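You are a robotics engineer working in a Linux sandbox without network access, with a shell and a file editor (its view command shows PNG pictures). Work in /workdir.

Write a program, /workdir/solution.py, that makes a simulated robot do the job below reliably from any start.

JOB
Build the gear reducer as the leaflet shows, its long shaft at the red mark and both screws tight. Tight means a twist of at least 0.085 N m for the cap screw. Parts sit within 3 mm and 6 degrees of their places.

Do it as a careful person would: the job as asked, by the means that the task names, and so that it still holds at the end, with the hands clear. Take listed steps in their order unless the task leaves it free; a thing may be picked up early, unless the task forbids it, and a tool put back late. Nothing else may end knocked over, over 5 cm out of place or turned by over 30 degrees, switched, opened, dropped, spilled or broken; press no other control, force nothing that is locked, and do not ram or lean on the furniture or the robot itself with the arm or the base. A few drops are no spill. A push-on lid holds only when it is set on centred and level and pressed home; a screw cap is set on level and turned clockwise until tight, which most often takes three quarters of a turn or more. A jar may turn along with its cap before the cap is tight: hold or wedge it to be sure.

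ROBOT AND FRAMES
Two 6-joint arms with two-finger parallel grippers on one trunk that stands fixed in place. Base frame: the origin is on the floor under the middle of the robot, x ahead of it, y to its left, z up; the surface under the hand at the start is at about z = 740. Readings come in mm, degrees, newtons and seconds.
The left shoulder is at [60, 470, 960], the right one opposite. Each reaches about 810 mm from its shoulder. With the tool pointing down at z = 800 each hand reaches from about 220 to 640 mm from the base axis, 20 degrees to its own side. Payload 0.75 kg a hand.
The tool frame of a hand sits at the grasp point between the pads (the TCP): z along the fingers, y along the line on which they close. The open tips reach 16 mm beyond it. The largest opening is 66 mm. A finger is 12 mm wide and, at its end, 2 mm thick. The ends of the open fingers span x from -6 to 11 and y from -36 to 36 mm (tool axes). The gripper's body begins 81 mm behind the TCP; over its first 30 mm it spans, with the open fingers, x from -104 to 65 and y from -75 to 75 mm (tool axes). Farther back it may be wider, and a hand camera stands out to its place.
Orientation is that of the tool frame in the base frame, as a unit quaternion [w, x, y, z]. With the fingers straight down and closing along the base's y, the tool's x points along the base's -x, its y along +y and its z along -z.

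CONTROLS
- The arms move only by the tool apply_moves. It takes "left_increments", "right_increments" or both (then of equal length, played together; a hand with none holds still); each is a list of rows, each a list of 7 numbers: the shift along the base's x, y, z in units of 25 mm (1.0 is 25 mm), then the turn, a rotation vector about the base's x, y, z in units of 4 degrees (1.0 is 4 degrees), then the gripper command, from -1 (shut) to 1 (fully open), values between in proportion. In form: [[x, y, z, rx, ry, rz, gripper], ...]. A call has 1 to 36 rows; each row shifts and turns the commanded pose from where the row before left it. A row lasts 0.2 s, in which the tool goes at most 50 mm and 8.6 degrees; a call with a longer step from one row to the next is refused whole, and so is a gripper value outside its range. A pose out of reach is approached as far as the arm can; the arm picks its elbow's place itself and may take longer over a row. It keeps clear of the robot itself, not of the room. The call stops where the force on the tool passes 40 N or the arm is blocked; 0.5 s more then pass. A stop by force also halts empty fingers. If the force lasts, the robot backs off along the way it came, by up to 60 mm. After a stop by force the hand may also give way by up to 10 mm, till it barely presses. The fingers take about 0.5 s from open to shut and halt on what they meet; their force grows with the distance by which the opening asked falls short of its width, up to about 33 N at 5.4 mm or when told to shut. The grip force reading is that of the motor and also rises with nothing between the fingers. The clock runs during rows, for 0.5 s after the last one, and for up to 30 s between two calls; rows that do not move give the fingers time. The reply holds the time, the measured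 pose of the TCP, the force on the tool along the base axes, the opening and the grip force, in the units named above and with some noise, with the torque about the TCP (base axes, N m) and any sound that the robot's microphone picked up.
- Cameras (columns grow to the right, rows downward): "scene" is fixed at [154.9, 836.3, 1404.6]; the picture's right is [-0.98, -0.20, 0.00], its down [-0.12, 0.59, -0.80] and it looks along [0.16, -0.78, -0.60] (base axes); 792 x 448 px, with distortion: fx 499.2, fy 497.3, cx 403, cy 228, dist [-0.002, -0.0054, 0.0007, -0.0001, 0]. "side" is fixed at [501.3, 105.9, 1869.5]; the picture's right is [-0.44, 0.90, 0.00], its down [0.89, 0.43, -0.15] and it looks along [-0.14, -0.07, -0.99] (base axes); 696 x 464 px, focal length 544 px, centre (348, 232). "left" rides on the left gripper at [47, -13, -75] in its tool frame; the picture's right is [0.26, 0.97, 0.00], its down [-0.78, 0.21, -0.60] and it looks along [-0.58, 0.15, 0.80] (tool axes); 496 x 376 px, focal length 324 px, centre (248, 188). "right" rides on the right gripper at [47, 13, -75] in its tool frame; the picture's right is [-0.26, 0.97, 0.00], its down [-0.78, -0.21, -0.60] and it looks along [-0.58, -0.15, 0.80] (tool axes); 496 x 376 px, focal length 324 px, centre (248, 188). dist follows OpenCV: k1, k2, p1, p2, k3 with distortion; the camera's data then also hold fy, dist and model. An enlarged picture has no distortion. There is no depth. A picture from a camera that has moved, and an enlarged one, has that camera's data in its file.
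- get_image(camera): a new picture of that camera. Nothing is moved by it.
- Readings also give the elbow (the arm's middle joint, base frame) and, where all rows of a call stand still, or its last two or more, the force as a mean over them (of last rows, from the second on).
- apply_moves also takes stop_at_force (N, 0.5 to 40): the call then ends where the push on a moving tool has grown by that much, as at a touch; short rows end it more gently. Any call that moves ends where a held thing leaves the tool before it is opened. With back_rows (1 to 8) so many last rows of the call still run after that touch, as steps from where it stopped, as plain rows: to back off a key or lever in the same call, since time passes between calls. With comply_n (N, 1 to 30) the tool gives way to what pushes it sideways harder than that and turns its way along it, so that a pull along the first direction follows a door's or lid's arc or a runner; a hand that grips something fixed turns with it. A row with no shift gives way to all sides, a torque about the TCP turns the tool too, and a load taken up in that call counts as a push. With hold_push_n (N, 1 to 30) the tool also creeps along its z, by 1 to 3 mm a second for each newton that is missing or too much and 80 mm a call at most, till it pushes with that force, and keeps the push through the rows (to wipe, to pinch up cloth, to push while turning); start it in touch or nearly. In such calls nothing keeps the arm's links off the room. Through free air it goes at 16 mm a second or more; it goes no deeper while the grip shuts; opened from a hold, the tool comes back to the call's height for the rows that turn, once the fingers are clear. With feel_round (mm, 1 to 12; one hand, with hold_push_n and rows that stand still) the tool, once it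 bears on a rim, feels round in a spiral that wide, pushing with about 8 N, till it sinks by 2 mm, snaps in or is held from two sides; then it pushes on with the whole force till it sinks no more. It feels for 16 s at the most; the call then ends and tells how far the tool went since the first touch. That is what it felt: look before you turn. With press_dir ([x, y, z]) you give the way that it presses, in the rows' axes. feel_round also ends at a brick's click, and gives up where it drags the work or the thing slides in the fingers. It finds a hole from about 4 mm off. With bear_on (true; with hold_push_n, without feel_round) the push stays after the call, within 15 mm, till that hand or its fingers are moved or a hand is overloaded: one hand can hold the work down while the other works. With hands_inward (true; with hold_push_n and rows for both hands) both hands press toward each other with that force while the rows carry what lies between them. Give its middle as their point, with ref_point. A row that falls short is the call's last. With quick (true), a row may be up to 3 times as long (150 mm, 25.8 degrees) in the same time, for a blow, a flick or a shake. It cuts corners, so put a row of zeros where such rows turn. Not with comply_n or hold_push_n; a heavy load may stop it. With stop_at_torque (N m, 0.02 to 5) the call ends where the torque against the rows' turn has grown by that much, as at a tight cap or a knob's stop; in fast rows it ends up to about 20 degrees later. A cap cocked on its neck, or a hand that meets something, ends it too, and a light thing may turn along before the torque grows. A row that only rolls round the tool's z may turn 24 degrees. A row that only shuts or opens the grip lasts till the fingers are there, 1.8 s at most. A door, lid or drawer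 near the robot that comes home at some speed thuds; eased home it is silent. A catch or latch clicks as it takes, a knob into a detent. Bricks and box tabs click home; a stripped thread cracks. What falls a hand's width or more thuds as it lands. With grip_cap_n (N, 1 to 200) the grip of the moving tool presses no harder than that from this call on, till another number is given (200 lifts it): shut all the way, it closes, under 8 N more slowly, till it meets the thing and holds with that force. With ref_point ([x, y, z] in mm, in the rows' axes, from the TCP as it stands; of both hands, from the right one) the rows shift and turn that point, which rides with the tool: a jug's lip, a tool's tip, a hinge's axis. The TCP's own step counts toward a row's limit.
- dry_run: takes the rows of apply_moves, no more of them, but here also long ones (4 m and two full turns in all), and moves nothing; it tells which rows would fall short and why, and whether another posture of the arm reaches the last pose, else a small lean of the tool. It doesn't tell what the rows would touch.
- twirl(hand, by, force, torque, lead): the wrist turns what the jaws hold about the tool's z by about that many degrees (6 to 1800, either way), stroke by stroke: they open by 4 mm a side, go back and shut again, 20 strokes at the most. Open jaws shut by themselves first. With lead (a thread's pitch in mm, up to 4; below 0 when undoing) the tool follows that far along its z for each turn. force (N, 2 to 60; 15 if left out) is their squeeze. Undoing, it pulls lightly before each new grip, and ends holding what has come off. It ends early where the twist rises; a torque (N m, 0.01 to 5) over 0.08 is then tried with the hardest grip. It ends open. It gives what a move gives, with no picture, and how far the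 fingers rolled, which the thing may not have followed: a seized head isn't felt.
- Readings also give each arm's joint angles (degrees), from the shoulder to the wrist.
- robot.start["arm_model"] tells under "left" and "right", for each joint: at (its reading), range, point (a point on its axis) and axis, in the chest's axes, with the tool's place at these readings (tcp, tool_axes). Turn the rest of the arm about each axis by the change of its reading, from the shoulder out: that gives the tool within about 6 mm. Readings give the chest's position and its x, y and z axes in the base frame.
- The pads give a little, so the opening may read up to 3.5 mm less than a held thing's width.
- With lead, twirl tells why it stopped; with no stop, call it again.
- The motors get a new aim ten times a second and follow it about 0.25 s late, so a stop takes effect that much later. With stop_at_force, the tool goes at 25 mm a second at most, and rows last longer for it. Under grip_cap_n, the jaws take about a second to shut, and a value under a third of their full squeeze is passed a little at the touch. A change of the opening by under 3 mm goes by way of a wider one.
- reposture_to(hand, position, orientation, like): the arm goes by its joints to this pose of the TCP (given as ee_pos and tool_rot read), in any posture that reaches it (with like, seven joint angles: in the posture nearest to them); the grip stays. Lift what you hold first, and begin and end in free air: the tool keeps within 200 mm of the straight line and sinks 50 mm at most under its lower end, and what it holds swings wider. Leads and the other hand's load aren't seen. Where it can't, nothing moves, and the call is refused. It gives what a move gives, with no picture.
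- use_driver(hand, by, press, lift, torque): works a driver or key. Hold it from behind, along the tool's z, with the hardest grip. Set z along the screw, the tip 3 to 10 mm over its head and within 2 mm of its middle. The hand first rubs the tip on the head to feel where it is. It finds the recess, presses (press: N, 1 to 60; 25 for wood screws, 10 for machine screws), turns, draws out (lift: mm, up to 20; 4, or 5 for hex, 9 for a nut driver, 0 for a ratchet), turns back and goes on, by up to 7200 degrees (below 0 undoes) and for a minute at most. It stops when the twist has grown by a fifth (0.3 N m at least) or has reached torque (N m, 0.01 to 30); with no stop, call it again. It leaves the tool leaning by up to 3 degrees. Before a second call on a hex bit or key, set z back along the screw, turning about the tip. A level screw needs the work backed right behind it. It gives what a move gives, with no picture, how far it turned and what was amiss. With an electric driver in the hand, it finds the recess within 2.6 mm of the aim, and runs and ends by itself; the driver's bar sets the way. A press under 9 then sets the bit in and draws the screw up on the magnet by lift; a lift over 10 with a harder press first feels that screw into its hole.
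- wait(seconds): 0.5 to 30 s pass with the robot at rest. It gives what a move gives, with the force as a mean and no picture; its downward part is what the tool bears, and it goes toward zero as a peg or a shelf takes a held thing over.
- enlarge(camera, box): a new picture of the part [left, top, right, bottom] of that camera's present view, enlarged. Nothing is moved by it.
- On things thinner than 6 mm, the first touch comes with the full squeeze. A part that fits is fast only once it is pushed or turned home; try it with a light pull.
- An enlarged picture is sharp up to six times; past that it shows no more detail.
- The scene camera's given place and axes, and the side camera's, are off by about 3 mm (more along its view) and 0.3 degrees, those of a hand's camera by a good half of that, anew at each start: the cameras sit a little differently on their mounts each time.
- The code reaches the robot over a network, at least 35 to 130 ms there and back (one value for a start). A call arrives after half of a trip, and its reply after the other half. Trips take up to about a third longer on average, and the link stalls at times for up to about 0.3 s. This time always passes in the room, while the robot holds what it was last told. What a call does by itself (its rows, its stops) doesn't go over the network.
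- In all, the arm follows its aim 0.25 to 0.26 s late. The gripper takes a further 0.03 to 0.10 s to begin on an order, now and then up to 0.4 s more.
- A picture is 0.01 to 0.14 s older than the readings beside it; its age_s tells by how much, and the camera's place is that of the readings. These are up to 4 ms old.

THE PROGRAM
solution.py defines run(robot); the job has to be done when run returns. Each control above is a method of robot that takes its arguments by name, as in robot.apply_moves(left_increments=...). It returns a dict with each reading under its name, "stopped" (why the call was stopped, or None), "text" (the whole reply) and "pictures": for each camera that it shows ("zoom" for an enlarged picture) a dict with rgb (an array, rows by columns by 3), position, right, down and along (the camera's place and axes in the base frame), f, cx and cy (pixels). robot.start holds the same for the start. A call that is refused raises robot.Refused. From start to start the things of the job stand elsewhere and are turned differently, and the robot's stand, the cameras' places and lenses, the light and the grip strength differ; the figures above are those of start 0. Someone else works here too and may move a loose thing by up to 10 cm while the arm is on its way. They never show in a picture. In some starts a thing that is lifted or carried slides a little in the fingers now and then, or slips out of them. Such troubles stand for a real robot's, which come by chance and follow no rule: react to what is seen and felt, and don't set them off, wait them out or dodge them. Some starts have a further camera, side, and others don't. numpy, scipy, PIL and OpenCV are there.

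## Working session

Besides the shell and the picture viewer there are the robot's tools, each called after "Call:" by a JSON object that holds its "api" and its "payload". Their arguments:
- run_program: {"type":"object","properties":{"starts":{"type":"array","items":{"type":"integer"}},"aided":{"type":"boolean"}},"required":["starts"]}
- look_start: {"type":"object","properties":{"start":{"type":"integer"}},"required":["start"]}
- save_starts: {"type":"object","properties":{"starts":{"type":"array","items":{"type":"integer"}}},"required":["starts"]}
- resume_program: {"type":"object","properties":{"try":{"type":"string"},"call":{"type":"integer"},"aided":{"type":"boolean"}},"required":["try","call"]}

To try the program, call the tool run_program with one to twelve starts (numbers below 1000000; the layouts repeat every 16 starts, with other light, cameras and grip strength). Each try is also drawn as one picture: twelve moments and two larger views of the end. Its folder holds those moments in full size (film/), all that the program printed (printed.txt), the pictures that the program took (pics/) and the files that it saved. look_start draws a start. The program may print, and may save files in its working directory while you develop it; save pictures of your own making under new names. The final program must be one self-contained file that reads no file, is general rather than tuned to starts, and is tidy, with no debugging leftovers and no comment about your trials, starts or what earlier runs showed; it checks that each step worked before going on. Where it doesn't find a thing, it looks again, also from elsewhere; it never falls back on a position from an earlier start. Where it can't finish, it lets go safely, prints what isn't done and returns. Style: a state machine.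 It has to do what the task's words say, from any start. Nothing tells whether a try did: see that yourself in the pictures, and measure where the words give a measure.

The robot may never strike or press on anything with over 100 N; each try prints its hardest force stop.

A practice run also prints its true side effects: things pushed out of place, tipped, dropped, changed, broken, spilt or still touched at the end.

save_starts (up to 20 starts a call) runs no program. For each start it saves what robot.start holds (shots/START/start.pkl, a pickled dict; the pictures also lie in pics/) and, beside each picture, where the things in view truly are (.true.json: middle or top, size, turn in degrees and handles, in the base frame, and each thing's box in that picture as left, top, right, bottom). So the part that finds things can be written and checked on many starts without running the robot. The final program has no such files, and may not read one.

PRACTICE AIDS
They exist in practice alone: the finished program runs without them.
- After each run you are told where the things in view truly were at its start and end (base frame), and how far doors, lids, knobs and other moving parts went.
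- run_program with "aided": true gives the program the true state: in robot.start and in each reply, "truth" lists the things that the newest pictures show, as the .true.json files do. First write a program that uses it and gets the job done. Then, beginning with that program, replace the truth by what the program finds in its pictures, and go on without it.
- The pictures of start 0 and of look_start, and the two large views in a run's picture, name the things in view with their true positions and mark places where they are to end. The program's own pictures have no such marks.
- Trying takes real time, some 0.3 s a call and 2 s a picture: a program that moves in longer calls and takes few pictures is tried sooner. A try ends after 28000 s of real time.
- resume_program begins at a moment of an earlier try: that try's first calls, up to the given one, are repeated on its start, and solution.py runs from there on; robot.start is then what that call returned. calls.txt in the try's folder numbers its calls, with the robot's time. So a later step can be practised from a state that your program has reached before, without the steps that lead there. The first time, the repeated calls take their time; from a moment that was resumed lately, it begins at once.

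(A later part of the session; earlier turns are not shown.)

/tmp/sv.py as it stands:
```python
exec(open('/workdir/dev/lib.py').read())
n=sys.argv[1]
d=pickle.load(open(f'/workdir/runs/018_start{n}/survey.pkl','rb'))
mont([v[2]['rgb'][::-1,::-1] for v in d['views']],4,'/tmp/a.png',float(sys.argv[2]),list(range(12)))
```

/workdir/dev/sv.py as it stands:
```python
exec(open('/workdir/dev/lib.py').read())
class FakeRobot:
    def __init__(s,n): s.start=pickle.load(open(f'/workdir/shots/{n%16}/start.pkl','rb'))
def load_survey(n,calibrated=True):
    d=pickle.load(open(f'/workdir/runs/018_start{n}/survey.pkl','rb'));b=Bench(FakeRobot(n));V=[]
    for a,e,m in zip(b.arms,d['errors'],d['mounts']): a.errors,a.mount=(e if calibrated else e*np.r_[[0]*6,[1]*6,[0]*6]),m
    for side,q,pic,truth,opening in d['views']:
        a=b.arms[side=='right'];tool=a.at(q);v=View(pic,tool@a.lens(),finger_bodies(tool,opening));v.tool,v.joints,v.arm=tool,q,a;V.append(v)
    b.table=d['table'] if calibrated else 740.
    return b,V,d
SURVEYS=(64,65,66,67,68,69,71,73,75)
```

```bash
cd /workdir; cat src/10*.py src/15*.py src/20*.py
```

```text
from collections import Counter, namedtuple
from functools import cached_property, lru_cache
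from itertools import chain, islice

import cv2
import numpy as np
from scipy.optimize import least_squares
from scipy.spatial import ConvexHull
from scipy.spatial.transform import Rotation

inv = np.linalg.inv
norm = np.linalg.norm


class Setback(Exception):
    """A step did not work out; the state machine decides what to do about it."""


class Lost(Setback):
    """A thing isn't where it was taken to be."""

    def __init__(self, shape, point, why):
        super().__init__("the %s %s" % (shape.name, why))
        self.point = point


class Jam(Setback):
    """A held thing didn't go into its place."""


# ---------------------------------------------------------------- geometry (mm, degrees, 4 x 4 poses)

def pose(R=None, p=(0, 0, 0)):
    R = np.eye(3) if R is None else np.asarray(R)
    T = np.zeros(np.broadcast_shapes(R.shape[:-2], np.shape(p)[:-1]) + (4, 4))
    T[..., :3, :3], T[..., :3, 3], T[..., 3, 3] = R, p, 1
    return T


def rot(axis, degrees):
    """Rotation matrices about x (0), y (1) or z (2)."""
    a = np.radians(degrees)
    i, j = (axis + 1) % 3, (axis + 2) % 3
    R = np.zeros(np.shape(a) + (3, 3))
    R[..., axis, axis] = 1
    R[..., i, i] = R[..., j, j] = np.cos(a)
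    R[..., j, i], R[..., i, j] = np.sin(a), -np.sin(a)
    return R


def shift(x=0.0, y=0.0, z=0.0):
    return pose(p=np.stack(np.broadcast_arrays(x, y, z), -1))


def spin(degrees):
    return pose(rot(2, degrees))


def upright(p, yaw=0.0):
    return pose(rot(2, yaw), p)


def from_twist(x):
    return pose(Rotation.from_rotvec(x[:3], degrees=True).as_matrix(), x[3:6])


def turn_of(R):
    return Rotation.from_matrix(R[..., :3, :3]).as_rotvec(degrees=True)


def to_twist(T):
    return np.concatenate([turn_of(T), T[..., :3, 3]], -1)


def carry(T, points):
    return np.asarray(points, float) @ np.swapaxes(T[..., :3, :3], -1, -2) + T[..., None, :3, 3]


def yaw_of(T):
    return np.degrees(np.arctan2(T[..., 1, 0] - T[..., 0, 1], T[..., 0, 0] + T[..., 1, 1]))


def tilt_of(T):
    return np.degrees(np.arccos(np.clip(T[..., 2, 2], -1, 1)))


def wrap(angle, period=360.0):
    return (angle + period / 2) % period - period / 2


def unit(degrees):
    a = np.radians(degrees)
    return np.stack([np.cos(a), np.sin(a)], -1)


def grid(*axes):
    return [axis.ravel() for axis in np.meshgrid(*axes, indexing="ij")]


def within(points, low, high):
    """The indices of the points that lie in the box."""
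    found = np.flatnonzero(points[:, 2] < high[2])
    return found[((points[found] > low) & (points[found] < high)).all(1)]


def about(point, T):
    """The motion T carried out about the point."""
    return pose(p=point) @ T @ pose(p=-np.asarray(point))


def between(A, B, share):
    """The pose that lies this share of the way from A to B."""
    R = Rotation.from_rotvec(turn_of(B @ inv(A)) * share, degrees=True).as_matrix()
    return pose(R @ A[:3, :3], A[:3, 3] + (B[:3, 3] - A[:3, 3]) * share)


class Solid:
    """A convex body, kept as its corners and its bounding planes."""

    def __init__(self, corners):
        self.corners = np.asarray(corners, float)
        self.planes = np.unique(ConvexHull(self.corners).equations.round(5), axis=0)
        self.spine = np.linspace(*([*self.corners.mean(0)[:2], z] for z in np.sort(self.corners[:, 2])[[0, -1]]), 3)

    def depth(self, points):
        """About the distance of the points from the body; negative inside."""
        return (points @ self.planes[:, :3].T + self.planes[:, 3]).max(-1)

    def hides(self, points, eye, margin):
        """Which points the body, grown by the margin, hides from the eye."""
        start = points @ self.planes[:, :3].T + self.planes[:, 3] - margin
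        slope = (eye - points) @ self.planes[:, :3].T
        slope[np.abs(slope) < 1e-9] = 1e-9
        t = -start / slope
        enter = np.where(slope < 0, t, 0).max(1)
        leave = np.where(slope > 0, t, 1).min(1)
        return enter < leave


def prism(outline, z0, z1):
    return Solid([[x, y, z] for x, y in outline for z in (z0, z1)])


def cylinder(radius, z0, z1, x=0.0, y=0.0):
    return prism(polygon(radius, 16) + [x, y], z0, z1)


def rectangle(x0, x1, y0, y1):
    return np.array([[x0, y0], [x1, y0], [x1, y1], [x0, y1]], float)


def rounded(half_x, half_y, radius):
    corners = rectangle(radius - half_x, half_x - radius, radius - half_y, half_y - radius)
    return np.vstack([corner + radius * unit(180 + 90 * k + np.linspace(0, 90, 4)) for k, corner in enumerate(corners)])


def polygon(radius, count=24):
    return radius * unit(np.arange(count) * 360 / count)


def block(x0, x1, y0, y1, z0, z1):
    return prism(rectangle(x0, x1, y0, y1), z0, z1)
#devblock
import pickle, time, os, traceback, re
np.set_printoptions(suppress=True, precision=1, linewidth=250)
MOVES = []; SNAPS = {}; LOG = []; ROBOT = []
def say(*a):
    if not LOG: LOG.append(open("log.txt", "w"))
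    text = " ".join(str(round(float(x), 2) if isinstance(x, (float, np.floating)) else x) for x in a)
    LOG[0].write(re.sub(r"\[ +", "[", re.sub(r"(?<=\S)  +", " ", text)) + "\n"); LOG[0].flush()
def show(tag, v, *items):
    n = ROBOT[0].calls + 1
    SNAPS[n].setdefault("shown", []).append((tag, [(getattr(m, "name", ""), isinstance(m, Assembly), T) for m, T, _ in items]))
    return "[p%d]" % n
def snapshot(bench, arm):
    r = ROBOT[0]
    SNAPS[r.calls + 1] = dict(side=arm.side, errors=arm.errors.copy(), mount=arm.mount, opening=arm.opening(), load=arm.load and arm.load.name, in_hand=None if arm.in_hand is None else arm.in_hand.copy(), table=bench.table,
        base=bench.reducer.pose.copy(), things=[(t.shape.name, t.pose.copy()) for t in bench.things], seated=[(t.shape.name, t.pose.copy()) for t in bench.reducer.shape.things], truth=r.last.get("truth"))
def truth_near(bench, thing):
    T = ROBOT[0].last.get("truth") or []; T = T["things"] if isinstance(T, dict) else T
    return [(t["centre"], t["yaw"], t["tilt"]) for t in T if t["name"].split()[-1] == thing.shape.name.split()[-1] and norm(np.array(t["centre"][:2]) - thing.pose[:2, 3]) < 35]
class Counted:
    def __init__(self, robot):
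        self._robot, self.start, self.Refused, self.calls, self.last, self.t, self.stops = robot, robot.start, robot.Refused, 0, robot.start, 0, ""
        ROBOT[:] = [self]
    def __getattr__(self, name):
        def call(**k):
            self.calls += 1
            self.last = r = getattr(self._robot, name)(**k)
            self.t = r.get("t", self.t)
            if name == "apply_moves":
                extra = [l for l in r["text"].split("\n") if not re.match(r"(t|left_.*|right_.*|chest .*|truth):|.* joints allow a turn", l) and l != self.stops]
                for l in extra:
                    if l.startswith("stops so far"): self.stops = l
                if extra: say("      TEXT", self.calls, " | ".join(extra)[:260])
            return r
        return call
def dev_run(job):
    n = int(os.getcwd().split("start")[-1])
    if "dev_setup" in globals(): dev_setup(job, n)
    try: job.run()
    except Exception: say(traceback.format_exc()); print(traceback.format_exc()[-400:])
    finally: pickle.dump(dict(moves=MOVES, snaps=SNAPS), open("log.pkl", "wb"))
#enddev


# ---------------------------------------------------------------- the arms

MAX_OPENING = 66.0
JOINT_LEVER = np.array([9.0, 9.0, 6.0, 3.5, 3.5, 1.0])  # mm at the tool for a degree at the joint


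class Arm:
    """One arm: kinematics, calibration and motion. Poses are true poses unless they are called read."""

    def __init__(self, robot, side):
        self.robot, self.side = robot, side
        start = robot.start
        model = start["arm_model"][side]
        points = np.array(model["point"]) + start["chest position"]
        tool = pose(Rotation.from_matrix(np.transpose(model["tool_axes"])).as_matrix(),
                    np.add(model["tcp"], start["chest position"]))
        self.shoulder = points[1]
        self.upper, self.fore = norm(points[3] - points[1]), norm(points[5] - points[3])
        self.hand = norm(tool[:3, 3] - points[5])
        ahead, _, up = rot(2, -self.bearing(points[5])) @ (points[3] - points[1])
        self.bend = np.degrees(np.arctan2(ahead, up)) - model["at"][1]
        self.reply = start
        self.mount = inv(self.read()) @ camera_pose(start["pictures"][side])
        self.errors = np.zeros(18)  # of the joints' zeros, the camera's seat and the arm's own seat
        joints = self.inverse(self.read())
        self.command = self.forward(joints + self.slack(joints)[0])  # a guess at first, as the robot doesn't tell it
        self.grip = MAX_OPENING
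        self.load, self.in_hand = None, None  # the shape that it holds, and its pose in the tool frame

    def forward(self, q):
        q = np.asarray(q, float)
        waist = rot(2, q[..., 0])
        fore = waist @ rot(1, q[..., 1] + q[..., 2])
        R = fore @ rot(2, q[..., 3]) @ rot(1, q[..., 4]) @ rot(2, q[..., 5])
        upper = (waist @ rot(1, q[..., 1] + self.bend))[..., 2]
        return pose(R, self.shoulder + self.upper * upper + self.fore * fore[..., 2] + self.hand * R[..., 2])

    def inverse(self, T):
        """Joint angles, elbow up; a pose that is too far gives the stretched arm."""
        wrist = T[..., :3, 3] - self.hand * T[..., :3, 2] - self.shoulder
        reach = np.minimum(norm(wrist, axis=-1), self.upper + self.fore - 1e-6)
        waist = np.degrees(np.arctan2(wrist[..., 1], wrist[..., 0]))
        line = np.degrees(np.arctan2(norm(wrist[..., :2], axis=-1), wrist[..., 2]))
        rise, fall = (np.degrees(np.arccos(np.clip((a * a + reach ** 2 - b * b) / (2 * a * reach), -1, 1)))
                      for a, b in ((self.upper, self.fore), (self.fore, self.upper)))
        W = np.swapaxes(rot(2, waist) @ rot(1, line + fall), -1, -2) @ T[..., :3, :3]
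        return np.stack([waist, line - rise - self.bend, rise + fall + self.bend,
                         np.degrees(np.arctan2(W[..., 1, 2], W[..., 0, 2])), tilt_of(W),
                         np.degrees(np.arctan2(W[..., 2, 1], -W[..., 2, 0]))], -1)

    def stand(self):
        return pose(p=self.shoulder) @ from_twist(self.errors[12:]) @ pose(p=-self.shoulder)

    def at(self, q):
        """The tool's true pose at these joint readings."""
        return self.stand() @ self.forward(q + self.errors[:6])

    def joints(self, T):
        """The joint readings at which the tool truly has this pose."""
        return self.inverse(inv(self.stand()) @ T) - self.errors[:6]

    def ease(self, T):
        """Degrees to spare at the tightest joint; negative out of reach."""
        q = self.joints(T)
        low, high = [-120, -60, 22, -80, 12, -172], [120, 67, 150, 80, 123, 172]
        return np.minimum(q - low, high - q).min(-1)

    def bearing(self, points):
        """The direction in which points lie from the shoulder."""
        return np.degrees(np.arctan2(points[..., 1] - self.shoulder[1], points[..., 0] - self.shoulder[0]))

    def read(self):
        w, x, y, z = self.reply[self.side + "_tool_rot"]
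        return pose(Rotation.from_quat([x, y, z, w]).as_matrix(), self.reply[self.side + "_ee_pos"])

    def tool(self):
        return self.at(self.inverse(self.read()))

    def lens(self):
        """The camera's pose in the tool frame."""
        return self.mount @ from_twist(self.errors[6:12])

    def opening(self):
        return self.reply[self.side + "_opening"]

    def force(self): return np.array(self.reply[self.side + "_wrist_force"])  #dev
    def held(self):
        """The load where it is now."""
        return Thing(self.load, self.tool() @ self.in_hand)

    def slack(self, q):
        """How far each joint's command has to lead it against gravity, and how much more against friction."""
        upper, fore = (np.sin(np.radians(angle)) for angle in (q[..., 1] + self.bend, q[..., 1] + q[..., 2]))
        hand = (rot(2, -q[..., 0]) @ self.forward(q)[..., :3, :3])[..., 2]
        elbow = 0.42 * fore + 0.1 * hand[..., 0]
        shoulder = np.abs(0.66 * upper + elbow)
        none = np.zeros_like(elbow)
        return (np.stack([none, -1.35 * shoulder, -1.05 * elbow, none, none, none], -1),
                np.stack([none, 0.65 * shoulder, none, none, none, none], -1) + [0.12, 0.22, 0.38, 0.16, 0.2, 0.15])

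    def send(self, commands, **options):
        """Plays read poses as rows; returns why the robot stopped, or None."""
        stopped = None
        for first in range(0, len(commands), 36):
            rows, before = [], self.command
            for T in commands[first:first + 36]:
                step = np.r_[(T[:3, 3] - before[:3, 3]) / 25, turn_of(T @ inv(before)) / 4]
                rows.append(step.tolist() + [2 * self.grip / MAX_OPENING - 1])
                before = T
            self.reply = self.robot.apply_moves(**{self.side + "_increments": rows}, **options)
            stopped = self.reply["stopped"]
            self.command = self.read() if stopped else before
            if stopped:
                break
        if self.load and self.opening() < 0.6 * self.load.width - 2:
            shape, self.load = self.load, None
            raise Lost(shape, self.tool()[:3, 3], "slipped from the fingers")
        return stopped

    def follow(self, path, speed=40.0, turn=7.0, free=True, **options):
        """Moves along joint readings (rows of six), starting and ending gently, and allows for sag and friction."""
        here = self.inverse(self.read())
        path = np.vstack([here, path])
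        sag, friction = self.slack(path)
        aims, heading = [self.inverse(self.command)], np.zeros(6)
        for k in range(1, len(path)):
            step = path[k] - path[k - 1]
            heading = np.where(np.abs(step) * JOINT_LEVER > 0.2, np.sign(step), heading)
            aims.append(path[k] + sag[k] + friction[k] * heading)
        fine = np.vstack([np.linspace(a, b, 12, endpoint=False) for a, b in zip(aims, aims[1:])] + [aims[-1]])
        poses = self.forward(fine)
        rows = np.maximum(norm(np.diff(poses[:, :3, 3], axis=0), axis=1) / speed,
                          norm(turn_of(poses[1:] @ inv(poses[:-1])), axis=1) / turn)
        progress = np.r_[0, np.cumsum(rows + 1e-6)]
        count = max(int(progress[-1]), 1)
        while True:
            count += 1
            pace = np.minimum(np.minimum(np.arange(1, count + 1) * 0.35, np.arange(count, 0, -1) * 0.25), 1)
            if pace.sum() >= progress[-1]:
                break
        marks = np.cumsum(pace) / pace.sum() * progress[-1]
        stopped = self.send(self.forward(np.stack([np.interp(marks, progress, column) for column in fine.T], 1)), **options)
        there = self.inverse(self.read())
        MOVES.append((self.side, here, path, aims[-1], there, speed, self.load and self.load.name, self.force(), self.reply[self.side + "_moment"], free))  #dev
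        if free and not stopped:
            lag = aims[-1] - there - sag[-1]
            expected = np.where((there - path[-2]) * heading > 0.05, friction[-1] * heading,
                                np.clip(lag, -friction[-1], friction[-1]))
            self.command = self.forward(aims[-1] + 0.6 * (expected - lag))
        return stopped

    def straight(self, T):
        """Tool poses along the straight way to the pose."""
        here = self.tool()
        count = 1 + int(max(norm(T[:3, 3] - here[:3, 3]) / 15, norm(turn_of(T @ inv(here))) / 10))
        return np.array([between(here, T, (k + 1) / count) for k in range(count)])

    def line(self, T, speed=20.0, **options):
        return self.follow(self.joints(self.straight(T)), speed, **options)

    def lift(self, height, speed=10.0, **options):
        """Moves straight up, as far as the arm's reach allows."""
        tools = shift(z=np.linspace(0, height, 9)) @ self.tool()
        ease = self.ease(tools)
        return self.line(tools[ease > min(ease[0], 0) - 4][-1], speed, **options)

    def settle(self, T, tolerance=1.0, speed=20.0):
        """Moves to the pose and makes up for what the soft joints leave over."""
        for attempt in range(4):
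            miss = to_twist(inv(T) @ self.tool())
            if norm(miss[3:]) < tolerance and norm(miss[:3]) < max(tolerance, 0.8):
                return
            if (attempt and norm(miss[3:]) > 12 - 2 * attempt) or (attempt < 3 and self.line(T, speed)):
                raise Setback("the %s hand met something on its way" % self.side)

    def set_grip(self, opening, **options):
        self.grip = float(np.clip(opening, 0, MAX_OPENING))
        return self.send([self.command] * 2, **options)


def camera_pose(picture):
    axes = np.transpose([picture["right"], picture["down"], picture["along"]])
    return pose(Rotation.from_matrix(axes).as_matrix(), picture["position"])
```

```bash
cd /workdir; cat src/30*.py; cat dev/rp.py dev/t_full.py dev/planall.py
```

```text
# ---------------------------------------------------------------- fitting edge models to pictures
# An edge sample is a row of twelve numbers: point, tangent, outward direction, and the change of colour
# that is expected on going outward (zeros for any change).

ANY, LIGHTER, DARKER = np.zeros(3), np.full(3, 0.577), np.full(3, -0.577)
OFF_RED, OFF_GREEN = np.array([-0.82, 0.41, 0.41]), np.array([0.75, -0.65, -0.1])
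OFF_BLUE, OFF_YELLOW = np.array([0.5, 0.3, -0.8]), np.array([-0.55, -0.25, 0.8])
PAINTS = {"red": (-20, 11, 0.25), "orange": (11, 28, 0.55), "yellow": (28, 62, 0.22), "green": (120, 180, 0.18),
          "blue": (212, 262, 0.15)}  # hue from, hue to, least saturation


def samples(points, tangents, outward, change):
    return np.hstack(np.broadcast_arrays(np.asarray(points, float), tangents, outward, change))


def segment(a, b, outward, change, count):
    a, b = np.asarray(a, float), np.asarray(b, float)
    share = (np.arange(count)[:, None] + 1) / (count + 1)
    return samples(a + (b - a) * share, (b - a) / norm(b - a), outward, change)


def circle(radius, z, change, count=32, x=0.0, y=0.0):
    out = np.c_[unit(np.arange(count) * 360 / count), np.zeros(count)]
    return samples(radius * out + [x, y, z], np.cross([0, 0, 1], out), out, change)


def flanks(eye, radius, z0, z1, change, count=8, x=0.0, y=0.0):
    """The two straight outlines of a cylinder."""
    toward = eye[:2] - [x, y]
    heading = np.degrees(np.arctan2(toward[1], toward[0]))
    spread = np.degrees(np.arccos(min(radius / max(norm(toward), 1e-6), 1)))
    return np.vstack([segment([*(radius * out + [x, y]), z0], [*(radius * out + [x, y]), z1], [*out, 0], change, count)
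                      for out in unit([heading - spread, heading + spread])])


def contour(eye, outline, z0, z1, change, step=5.0, hole=False):
    """The outline of an upright prism or hole: its foot where the wall faces the eye, elsewhere its top."""
    side = np.roll(outline, -1, axis=0) - outline
    length = norm(side, axis=1)
    counts = np.ceil(length / step).astype(int)
    index = np.repeat(np.arange(len(outline)), counts)
    share = (np.arange(len(index)) - np.repeat(np.cumsum(counts) - counts, counts) + 1) / (counts[index] + 1)
    points, along = outline[index] + side[index] * share[:, None], (side / length[:, None])[index]
    out = along[:, ::-1] * ([-1, 1] if hole else [1, -1])
    z = np.where(((eye[:2] - points) * out).sum(1) > 0, z0, z1)
    return samples(np.c_[points, z], np.c_[along, 0 * z], np.c_[out, 0 * z], change)


def cylinder_outline(eye, radius, z0, z1, change, count=32):
    return contour(eye, polygon(radius / np.cos(np.pi / count), count), z0, z1, change, 99)


def near_side(eye, edges):
    return edges[((eye - edges[:, :3]) * edges[:, 6:9]).sum(1) > 0]


def hexagon(across_flats):
    return polygon(across_flats / np.sqrt(3), 6)


def hexagon_flanks(eye, across_flats, z0, z1, change, count):
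    """The two straight outlines of a hexagonal bar."""
    corners = hexagon(across_flats)
    sight = corners - eye[:2]
    across = np.array([eye[1], -eye[0]]) / max(norm(eye[:2]), 1e-6)
    aside = sight @ across / norm(sight, axis=1)
    return np.vstack([segment([*corners[k], z0], [*corners[k], z1], [*(sign * across), 0], change, count)
                      for k, sign in ((aside.argmin(), -1), (aside.argmax(), 1))])


def moved(T, edges):
    return np.hstack([carry(T, edges[:, :3]), edges[:, 3:6] @ T[:3, :3].T, edges[:, 6:9] @ T[:3, :3].T, edges[:, 9:]])


def unhidden(points, eye, bodies, margin):
    """Which points are in plain view; bodies are pairs of a pose and a solid."""
    seen = np.ones(len(points), bool)
    for T, solid in bodies:
        back = inv(T)
        seen &= ~solid.hides(carry(back, points), carry(back, [eye])[0], margin)
    return seen


class View:
    """A picture with its camera's pose and the bodies that may stand in its way."""

    def __init__(self, picture, T, screens=()):
        self.T, self.screens = T, list(screens)
        self.rgb = picture["rgb"]
        self.focal, self.centre = picture["f"], np.array([picture["cx"], picture["cy"]]) - 0.5
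        self.size = np.array(self.rgb.shape[1::-1])

    @cached_property
    def smooth(self):
        return cv2.GaussianBlur(self.rgb.astype(np.float32), (0, 0), 0.7)

    def project(self, points):
        """Pixels of points given in the camera's frame."""
        return points[..., :2] / np.maximum(points[..., 2:], 1e-3) * self.focal + self.centre

    def pixels(self, points):
        return self.project(carry(inv(self.T), points))

    def inside(self, pixels, border=3):
        return ((pixels > border) & (pixels < self.size - 1 - border)).all(-1)

    def rays(self, pixels):
        pixels = np.asarray(pixels, float)
        return np.concatenate([(pixels - self.centre) / self.focal, np.ones(pixels.shape[:-1] + (1,))], -1) @ self.T[:3, :3].T

    def on_level(self, pixels, z):
        rays = self.rays(pixels)
        return self.T[:3, 3] + rays * (z - self.T[2, 3]) / np.minimum(rays[..., 2:], -1e-6)

    def colours(self, pixels):
        pixels = pixels.astype(np.float32)
        return cv2.remap(self.smooth, pixels[..., 0], pixels[..., 1], cv2.INTER_LINEAR, borderMode=cv2.BORDER_REPLICATE)

    def patches(self, level):
        """The coloured parts of the picture, and those that stand out from the table: area on the level, paint, middle."""
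        _, saturation, value = cv2.split(cv2.cvtColor(self.smooth, cv2.COLOR_RGB2HSV))
        grey = np.median(self.smooth[(saturation < 0.3) & (value >= np.percentile(value, 45))].reshape(-1, 3), 0)
        hue, saturation, value = cv2.split(cv2.cvtColor(self.smooth / (grey + 1), cv2.COLOR_RGB2HSV))
        for paint, (low, high, least) in PAINTS.items():
            yield from self.areas(paint, ((hue - low) % 360 < high - low) & (saturation > least) & (value > 0.3), level)
        odd = np.abs(self.smooth - cv2.medianBlur(self.rgb, 45)).max(-1) > 0.13 * grey.mean()
        yield from self.areas("odd", cv2.morphologyEx(odd.astype(np.uint8), cv2.MORPH_CLOSE, np.ones((5, 5))), level)

    def areas(self, paint, mask, level):
        _, _, sizes, middles = cv2.connectedComponentsWithStats(mask.astype(np.uint8))
        for size, middle in zip(sizes[1:, -1], middles[1:]):
            corner, *sides = self.on_level(middle + [[0, 0], [1, 0], [0, 1]], level)
            yield size * norm(np.cross(*(sides - corner))), paint, middle

    def rods(self, level, width, length):
        """Where something straight and narrow seems to lie on the level, the clearest first: point and direction."""
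        line, half = np.arange(-330, 331, width / 6), int(0.9 * length / width)
        middle, plane = self.on_level(self.centre * [1, 0.8], level), np.stack(np.meshgrid(line, line), -1)
        found, given = [], []
        for direction in np.arange(0, 180, 10):
            points = middle + plane @ rot(2, direction)[:, :2].T
            pixels = self.pixels(points)
            strips = cv2.blur(np.log(self.colours(pixels) + 20), (2 * half + 1, 1))
            edges = cv2.dilate(norm(np.subtract(*beside(strips, 1, 0)), axis=-1) * self.inside(pixels), np.ones((3, 1)))
            pairs = np.minimum(*beside(edges, 3, 0))
            score = np.minimum(*beside(pairs, half, 1)) - 0.6 * np.maximum(*beside(pairs, 4 * half, 1))
            peaks = (score == cv2.dilate(score, np.ones((9, 4 * half)))) & (score > 0.07)
            found += [(value, point, direction) for value, point in zip(score[peaks], points[peaks])]
        for _, point, direction in sorted(found, key=lambda entry: -entry[0]):
            if all(norm(point - other) > length / 3 for other in given):
                given.append(point)
                yield point, direction

    def normals(self, T, edges):
        """Pixels and outward pixel directions of the edges of a model whose pose in the camera's frame is T."""
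        pixels = self.project(carry(T, edges[:, :3]))
        along, out = (self.project(carry(T, edges[:, :3] + 0.05 * edges[:, k:k + 3])) - pixels for k in (3, 6))
        normal = along[..., ::-1] * [-1, 1] / (norm(along, axis=-1, keepdims=True) + 1e-12)
        return pixels, normal * np.where((normal * out).sum(-1, keepdims=True) < 0, -1, 1)

    def search(self, T, edges, reach):
        """Looks across each edge, up to reach pixels; returns the pixels found, the normals and the contrasts."""
        pixels, normal = self.normals(T, edges)
        offsets = np.arange(-np.ceil(reach) - 1.5, np.ceil(reach) + 1.6, 0.5)
        across = pixels[:, None] + normal[:, None] * offsets[:, None]
        along = (normal[:, ::-1] * [1, -1])[:, None]
        profile = sum(self.colours(across + along * k) for k in (-1, 0, 1)) / 3
        strength, offsets = contrast(profile[:, 3:] - profile[:, :-3], edges[:, None, 9:]), offsets[2:-1] - 0.25
        left, middle, right = strength[:, :-2], strength[:, 1:-1], strength[:, 2:]
        peaks = np.where((middle >= left) & (middle >= right), np.sqrt(np.maximum(middle, 0)), 0)
        best = np.arange(len(edges)), np.argmax(peaks * np.exp(-0.5 * (offsets[1:-1] / reach) ** 2), 1)
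        fraction = 0.5 * (left - right)[best] / np.minimum((left - 2 * middle + right)[best], -1e-6)
        offset = offsets[1:-1][best[1]] + 0.5 * np.clip(fraction, -1, 1)
        return pixels + normal * offset[:, None], normal, peaks[best] ** 2


def beside(picture, steps, axis):
    return np.roll(picture, steps, axis), np.roll(picture, -steps, axis)


def contrast(step, change):
    return np.where(change.any(-1), (step * change).sum(-1), norm(step, axis=-1) * 0.8)


class Match:
    """A model laid over a picture. Quality is the part of its edges in view that were found, share the part of all."""

    def __init__(self, T, quality=0.0, count=0, share=0.0, information=None):
        self.pose, self.quality, self.count, self.share, self.information = T, quality, count, share, information

    def weights(self, slack):
        """Weights for a miss from this pose, allowing for some slack in the model."""
        return inv(np.linalg.cholesky(inv(self.information + 1e-4 * np.eye(6)) + np.diag(slack) ** 2))


def own_edges(model, eye):
    edges = model.edges(eye)
    return edges[unhidden(edges[:, :3], eye, model.bodies(), -0.45)]


def visible_edges(view, model, T, others):
    edges = own_edges(model, carry(inv(T), [view.T[:3, 3]])[0])
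    points = carry(T, edges[:, :3])
    return edges[view.inside(view.pixels(points)) & unhidden(points, view.T[:3, 3], view.screens + others, 0.8)]


def slide(view, model, T, span, others):
    """Slides the model over the table, by up to span, to where its edges meet most contrast; gives score and pose."""
    edges = visible_edges(view, model, T, others)
    if len(edges) < 10:
        return 0.0, T
    edges = edges[np.linspace(0, len(edges) - 1, min(len(edges), 100)).astype(int)]
    local = inv(view.T) @ T
    points, (_, normal) = carry(local, edges[:, :3]), view.normals(local, edges)
    scale = view.focal / points[:, 2].mean()
    step = max(min(span / 8, model.grain), 1.2 / scale, span / 25)
    line = np.arange(-np.ceil(span / step), np.ceil(span / step) + 1) * step
    shifts = np.column_stack(grid(line, line, [0.0]))
    pixels = view.project(points + (shifts @ view.T[:3, :3])[:, None])
    across = normal * max(1.5, 0.7 * step * scale)
    found = contrast(view.colours(pixels + across) - view.colours(pixels - across), edges[:, 9:])
    scores = np.sqrt(np.clip(found, 0, 60)).mean(1) - 0.3 * (norm(shifts, axis=1) / max(span, step)) ** 2
    return scores.max() * min(1, len(edges) / 40) ** 0.5, pose(p=shifts[scores.argmax()]) @ T


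def refine(view, model, T, guess, spread, others, pivot):
    """Draws the model's edges onto those of the picture; spread says how far it may lie from the guess."""
    centre = shift(z=pivot)
    prior = np.diag(1 / np.where([1, 1, model.period, 1, 1, 1], spread, 0.01) ** 2)
    for stage, reach in enumerate((1.6, 1.6, 1.0, 0.6, 0.4, 0.4)):
        if stage in (0, 2):
            edges = visible_edges(view, model, T, others)
        if len(edges) < 10:
            return Match(T)
        scale = view.focal / carry(inv(view.T) @ T, edges[:, :3])[:, 2].mean()
        reach = max(reach * model.grain * scale, 5 * reach)
        noise = np.hypot(0.45, 0.1 * scale)
        found, normal, strength = view.search(inv(view.T) @ T, edges, reach)
        for _ in range(4):
            local = inv(view.T) @ T
            points = carry(local, edges[:, :3])
            miss = ((found - view.project(points)) * normal).sum(1)
            pull = np.c_[normal, -(normal * points[:, :2]).sum(1) / points[:, 2]] * view.focal / points[:, 2:] @ local[:3, :3]
            slopes = np.c_[np.radians(np.cross(edges[:, :3] - centre[:3, 3], pull)), pull]
            weight = np.clip(strength / 12, 0, 1) / (1 + (miss / max(noise, reach / 3)) ** 2) / noise ** 2
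            information = (slopes.T * weight) @ slopes * min(1, 40 / len(edges))
            step = np.linalg.solve(information + prior, (slopes.T * weight) @ miss * min(1, 40 / len(edges))
                                   - prior @ to_twist(inv(guess @ centre) @ T @ centre))
            T = T @ centre @ from_twist(step) @ inv(centre)
    good = (np.abs(miss) < 2 * noise) & (strength > 5)
    return Match(T, good.mean(), good.sum(), good.sum() / len(own_edges(model, carry(inv(T), [view.T[:3, 3]])[0])), information)


def fit(view, model, guesses, spread, span=0.0, others=(), pivot=0.0):
    """The best match of the model near the guess, or near any of several."""
    others = list(others)
    starts = [slide(view, model, guess, span, others) + (guess,) for guess in np.reshape(guesses, (-1, 4, 4))]
    starts.sort(key=lambda start: -start[0])
    return max((refine(view, model, T, guess, spread, others, pivot) for _, T, guess in starts[:3]),
               key=lambda match: match.quality * np.sqrt(match.count))
"""replay helpers: state(run, picture number) -> bench, arm, view, snap"""
exec(open('/workdir/dev/lib.py').read())
import functools
SHAPES={s.name:s for s in list(globals().values()) if isinstance(s,Shape)}
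def folder(run): return sorted(glob.glob('/workdir/runs/'+str(run).replace(':','*_start') if ':' in str(run) else f'/workdir/runs/*_start{run}'))[-1]
@functools.lru_cache(40)
def log(run): return pickle.load(open(folder(run)+'/log.pkl','rb'))
def text(run): return [l.rstrip() for l in open(folder(run)+'/log.txt') if 'joints allow' not in l or '|' in l]
def picture(run,n):
    F=sorted([f for f in glob.glob(f'{folder(run)}/pics/*.png') if '/000_' not in f],key=lambda f:int(f.split('/')[-1].split('_')[0]));N=list(log(run)['snaps']);assert len(F)==len(N),(len(F),len(N));f=F[N.index(n)];d=json.load(open(f[:-4]+'.json'));d['rgb']=cv2.imread(f)[:,:,::-1].copy();return d
@functools.lru_cache(40)
def start_of(n): return pickle.load(open(f'/workdir/shots/{n%16}/start.pkl','rb'))
class FakeRobot:
    def __init__(s,n): s.start=start_of(n)
def state(run,n):
    S=log(run)['snaps'][n];b=Bench(FakeRobot(int(folder(run).split('start')[-1])));arm=b.arms[S['side']=='right'];arm.errors,arm.mount=S['errors'],S['mount']
    b.table=S['table'];b.reducer.pose=S['base'].copy();b.things=[b.reducer if k=='base' else Thing(SHAPES[k],T.copy()) for k,T in S['things']];b.reducer.shape.things=[Thing(SHAPES[k],T.copy()) for k,T in S['seated']]
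    pic=picture(run,n);tool=arm.at(arm.inverse(camera_pose(pic)@inv(arm.mount)));arm.opening=lambda:S['opening'];arm.tool=lambda:tool;arm.load=SHAPES.get(S['load']);arm.in_hand=S['in_hand']
    v=b.view_from(arm,tool,pic);b.look=lambda *a,**k:b.view_from(arm,tool,pic);return b,arm,v,S
def truth(S,word=''):
    T=S['truth'] or [];T=T['things'] if isinstance(T,dict) else T;return [t for t in T if word in t['name']]
VERB=[1]
def say(*a):
    if VERB[0]: print(*[round(float(x),2) if isinstance(x,(float,np.floating)) else x for x in a])
SHOWN=[]
def show(tag,v,*items): SHOWN.append((tag,v,items));return ''
snapshot=truth_near=lambda *a:''
def draw(run,n,plain=False,s=1.0):
    b,arm,v,S=state(run,n);im=cv2.resize((255*(v.rgb/255)**.8).astype(np.uint8),None,fx=s,fy=s,interpolation=cv2.INTER_CUBIC);tags=''
    for tag,items in S.get('shown',[]):
        tags+=' '+tag
        for name,asm,T in [] if plain else items:
            m=b.reducer.shape if asm else SHAPES[name];others=(arm.held().bodies() if arm.load else []) if asm else [] if tag not in('check','inspect') else b.reducer.bodies()
            im=overlay(v,m,T,others,s,im)
    cv2.putText(im,f'{run} p{n}{tags}',(4,im.shape[0]-8),0,.55,(255,255,0),2);return im

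def dev_setup(job, n):
    plan, first = job.plan, [True]
    def wrapped():
        if first and n % 16 in (10, 11, 12, 13):
            job.steps = [job.steps[k] for k in (0, 3, 6, 13, 14, 15, 16, 17, 18)]
        first.clear()
        if job.robot.t > 2400: return job.finish
        return plan()
    wrapped.__name__ = "plan"; job.plan = wrapped
    recover = job.recover
    def limited():
        if job.robot.t > 2400 or job.setbacks > 6: return job.give_up
        return recover()
    limited.__name__ = "recover"; job.recover = limited
exec(open('/workdir/dev/sv.py').read())
say=lambda *a:None
names={'ball bearing':BEARING,'long shaft':LONG_SHAFT,'short shaft':SHORT_SHAFT,'stepped shaft':STEPPED_SHAFT,'small gear':SMALL_GEAR,'large gear':LARGE_GEAR,'bridge bar':BAR,'hand wheel':WHEEL}
BLOCKS={}
for o in pickle.load(open('/workdir/dev/det.pkl','rb')):
    if o[2]=='tool block' and o[5]>.55: BLOCKS[o[0]%16]=o[7]
def layout(n):
    b=Bench(FakeRobot(n));seen=[]
    for m in (n,n+16):
      for f in glob.glob(f'/workdir/shots/{m}/pics/*.true.json'):
        T=json.load(open(f));T=T['things'] if isinstance(T,dict) else T
        for t in T:
            if any(t['name']==k and norm(np.subtract(t['centre'],c))<12 for k,c in seen): continue
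            seen.append((t['name'],t['centre']));P=upright([*t['centre'][:2],t['foot_top_z'][0]],t['yaw'])
            if t['name']=='reducer base': b.reducer.pose=P;b.things.append(b.reducer);continue
            s=names.get(t['name']) or (BLUE_HOUSING if t['size'][2]>21 else GREEN_HOUSING);b.things.append(Thing(s,P))
            if s is BAR: b.things.append(Thing(STICKS,P@shift(z=-12)))
            if s is LONG_SHAFT: b.things.append(Thing(RACK,P@shift(z=-6)))
    if n in BLOCKS:
        P=upright([*BLOCKS[n][:2,3],740],yaw_of(BLOCKS[n]));b.things+=[Thing(TOOL_BLOCK,P)]+[Thing(s,P@T) for s,T in COMES_WITH[TOOL_BLOCK]]
    b.area=np.array([t.pose[:2,3] for t in b.things]);return b
if __name__=='__main__':
  for n in map(int,sys.argv[1:]):
    b=layout(n);t0=time.time();out=f'L{n} ({len(b.things)}) '
    for st in leaflet():
        if isinstance(st,Tightening):
            r=stroke_plan(b,carry(b.reducer.pose,[[st.along,0,105]])[0]);out+='| T '+(f'{r[0].side[0]} p{r[1]:.0f} {r[2]-r[3]:.0f}deg ' if r else 'NONE ');continue
        if not b.all_of(st.shape): out+='| ? ';continue
        out+='| '+st.shape.name.split()[-1][:3]+' '
        for k in range(3):
            leg=best_leg(b,st)
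            if leg is None: out+='NONE ';b.things.remove(b.all_of(st.shape)[0]);break
            out+=f'{leg.arm.side[0]}{leg.pitch:.0f}:{leg.cost:.0f}'+('>' if leg.spot is not None else ' ')
            if leg.spot is None: b.things.remove(leg.thing);break
            leg.thing.pose=leg.spot
        b.reducer.shape.things.append(Thing(st.shape,st.place))
    print(out,f'{time.time()-t0:.0f}s',flush=True)
```

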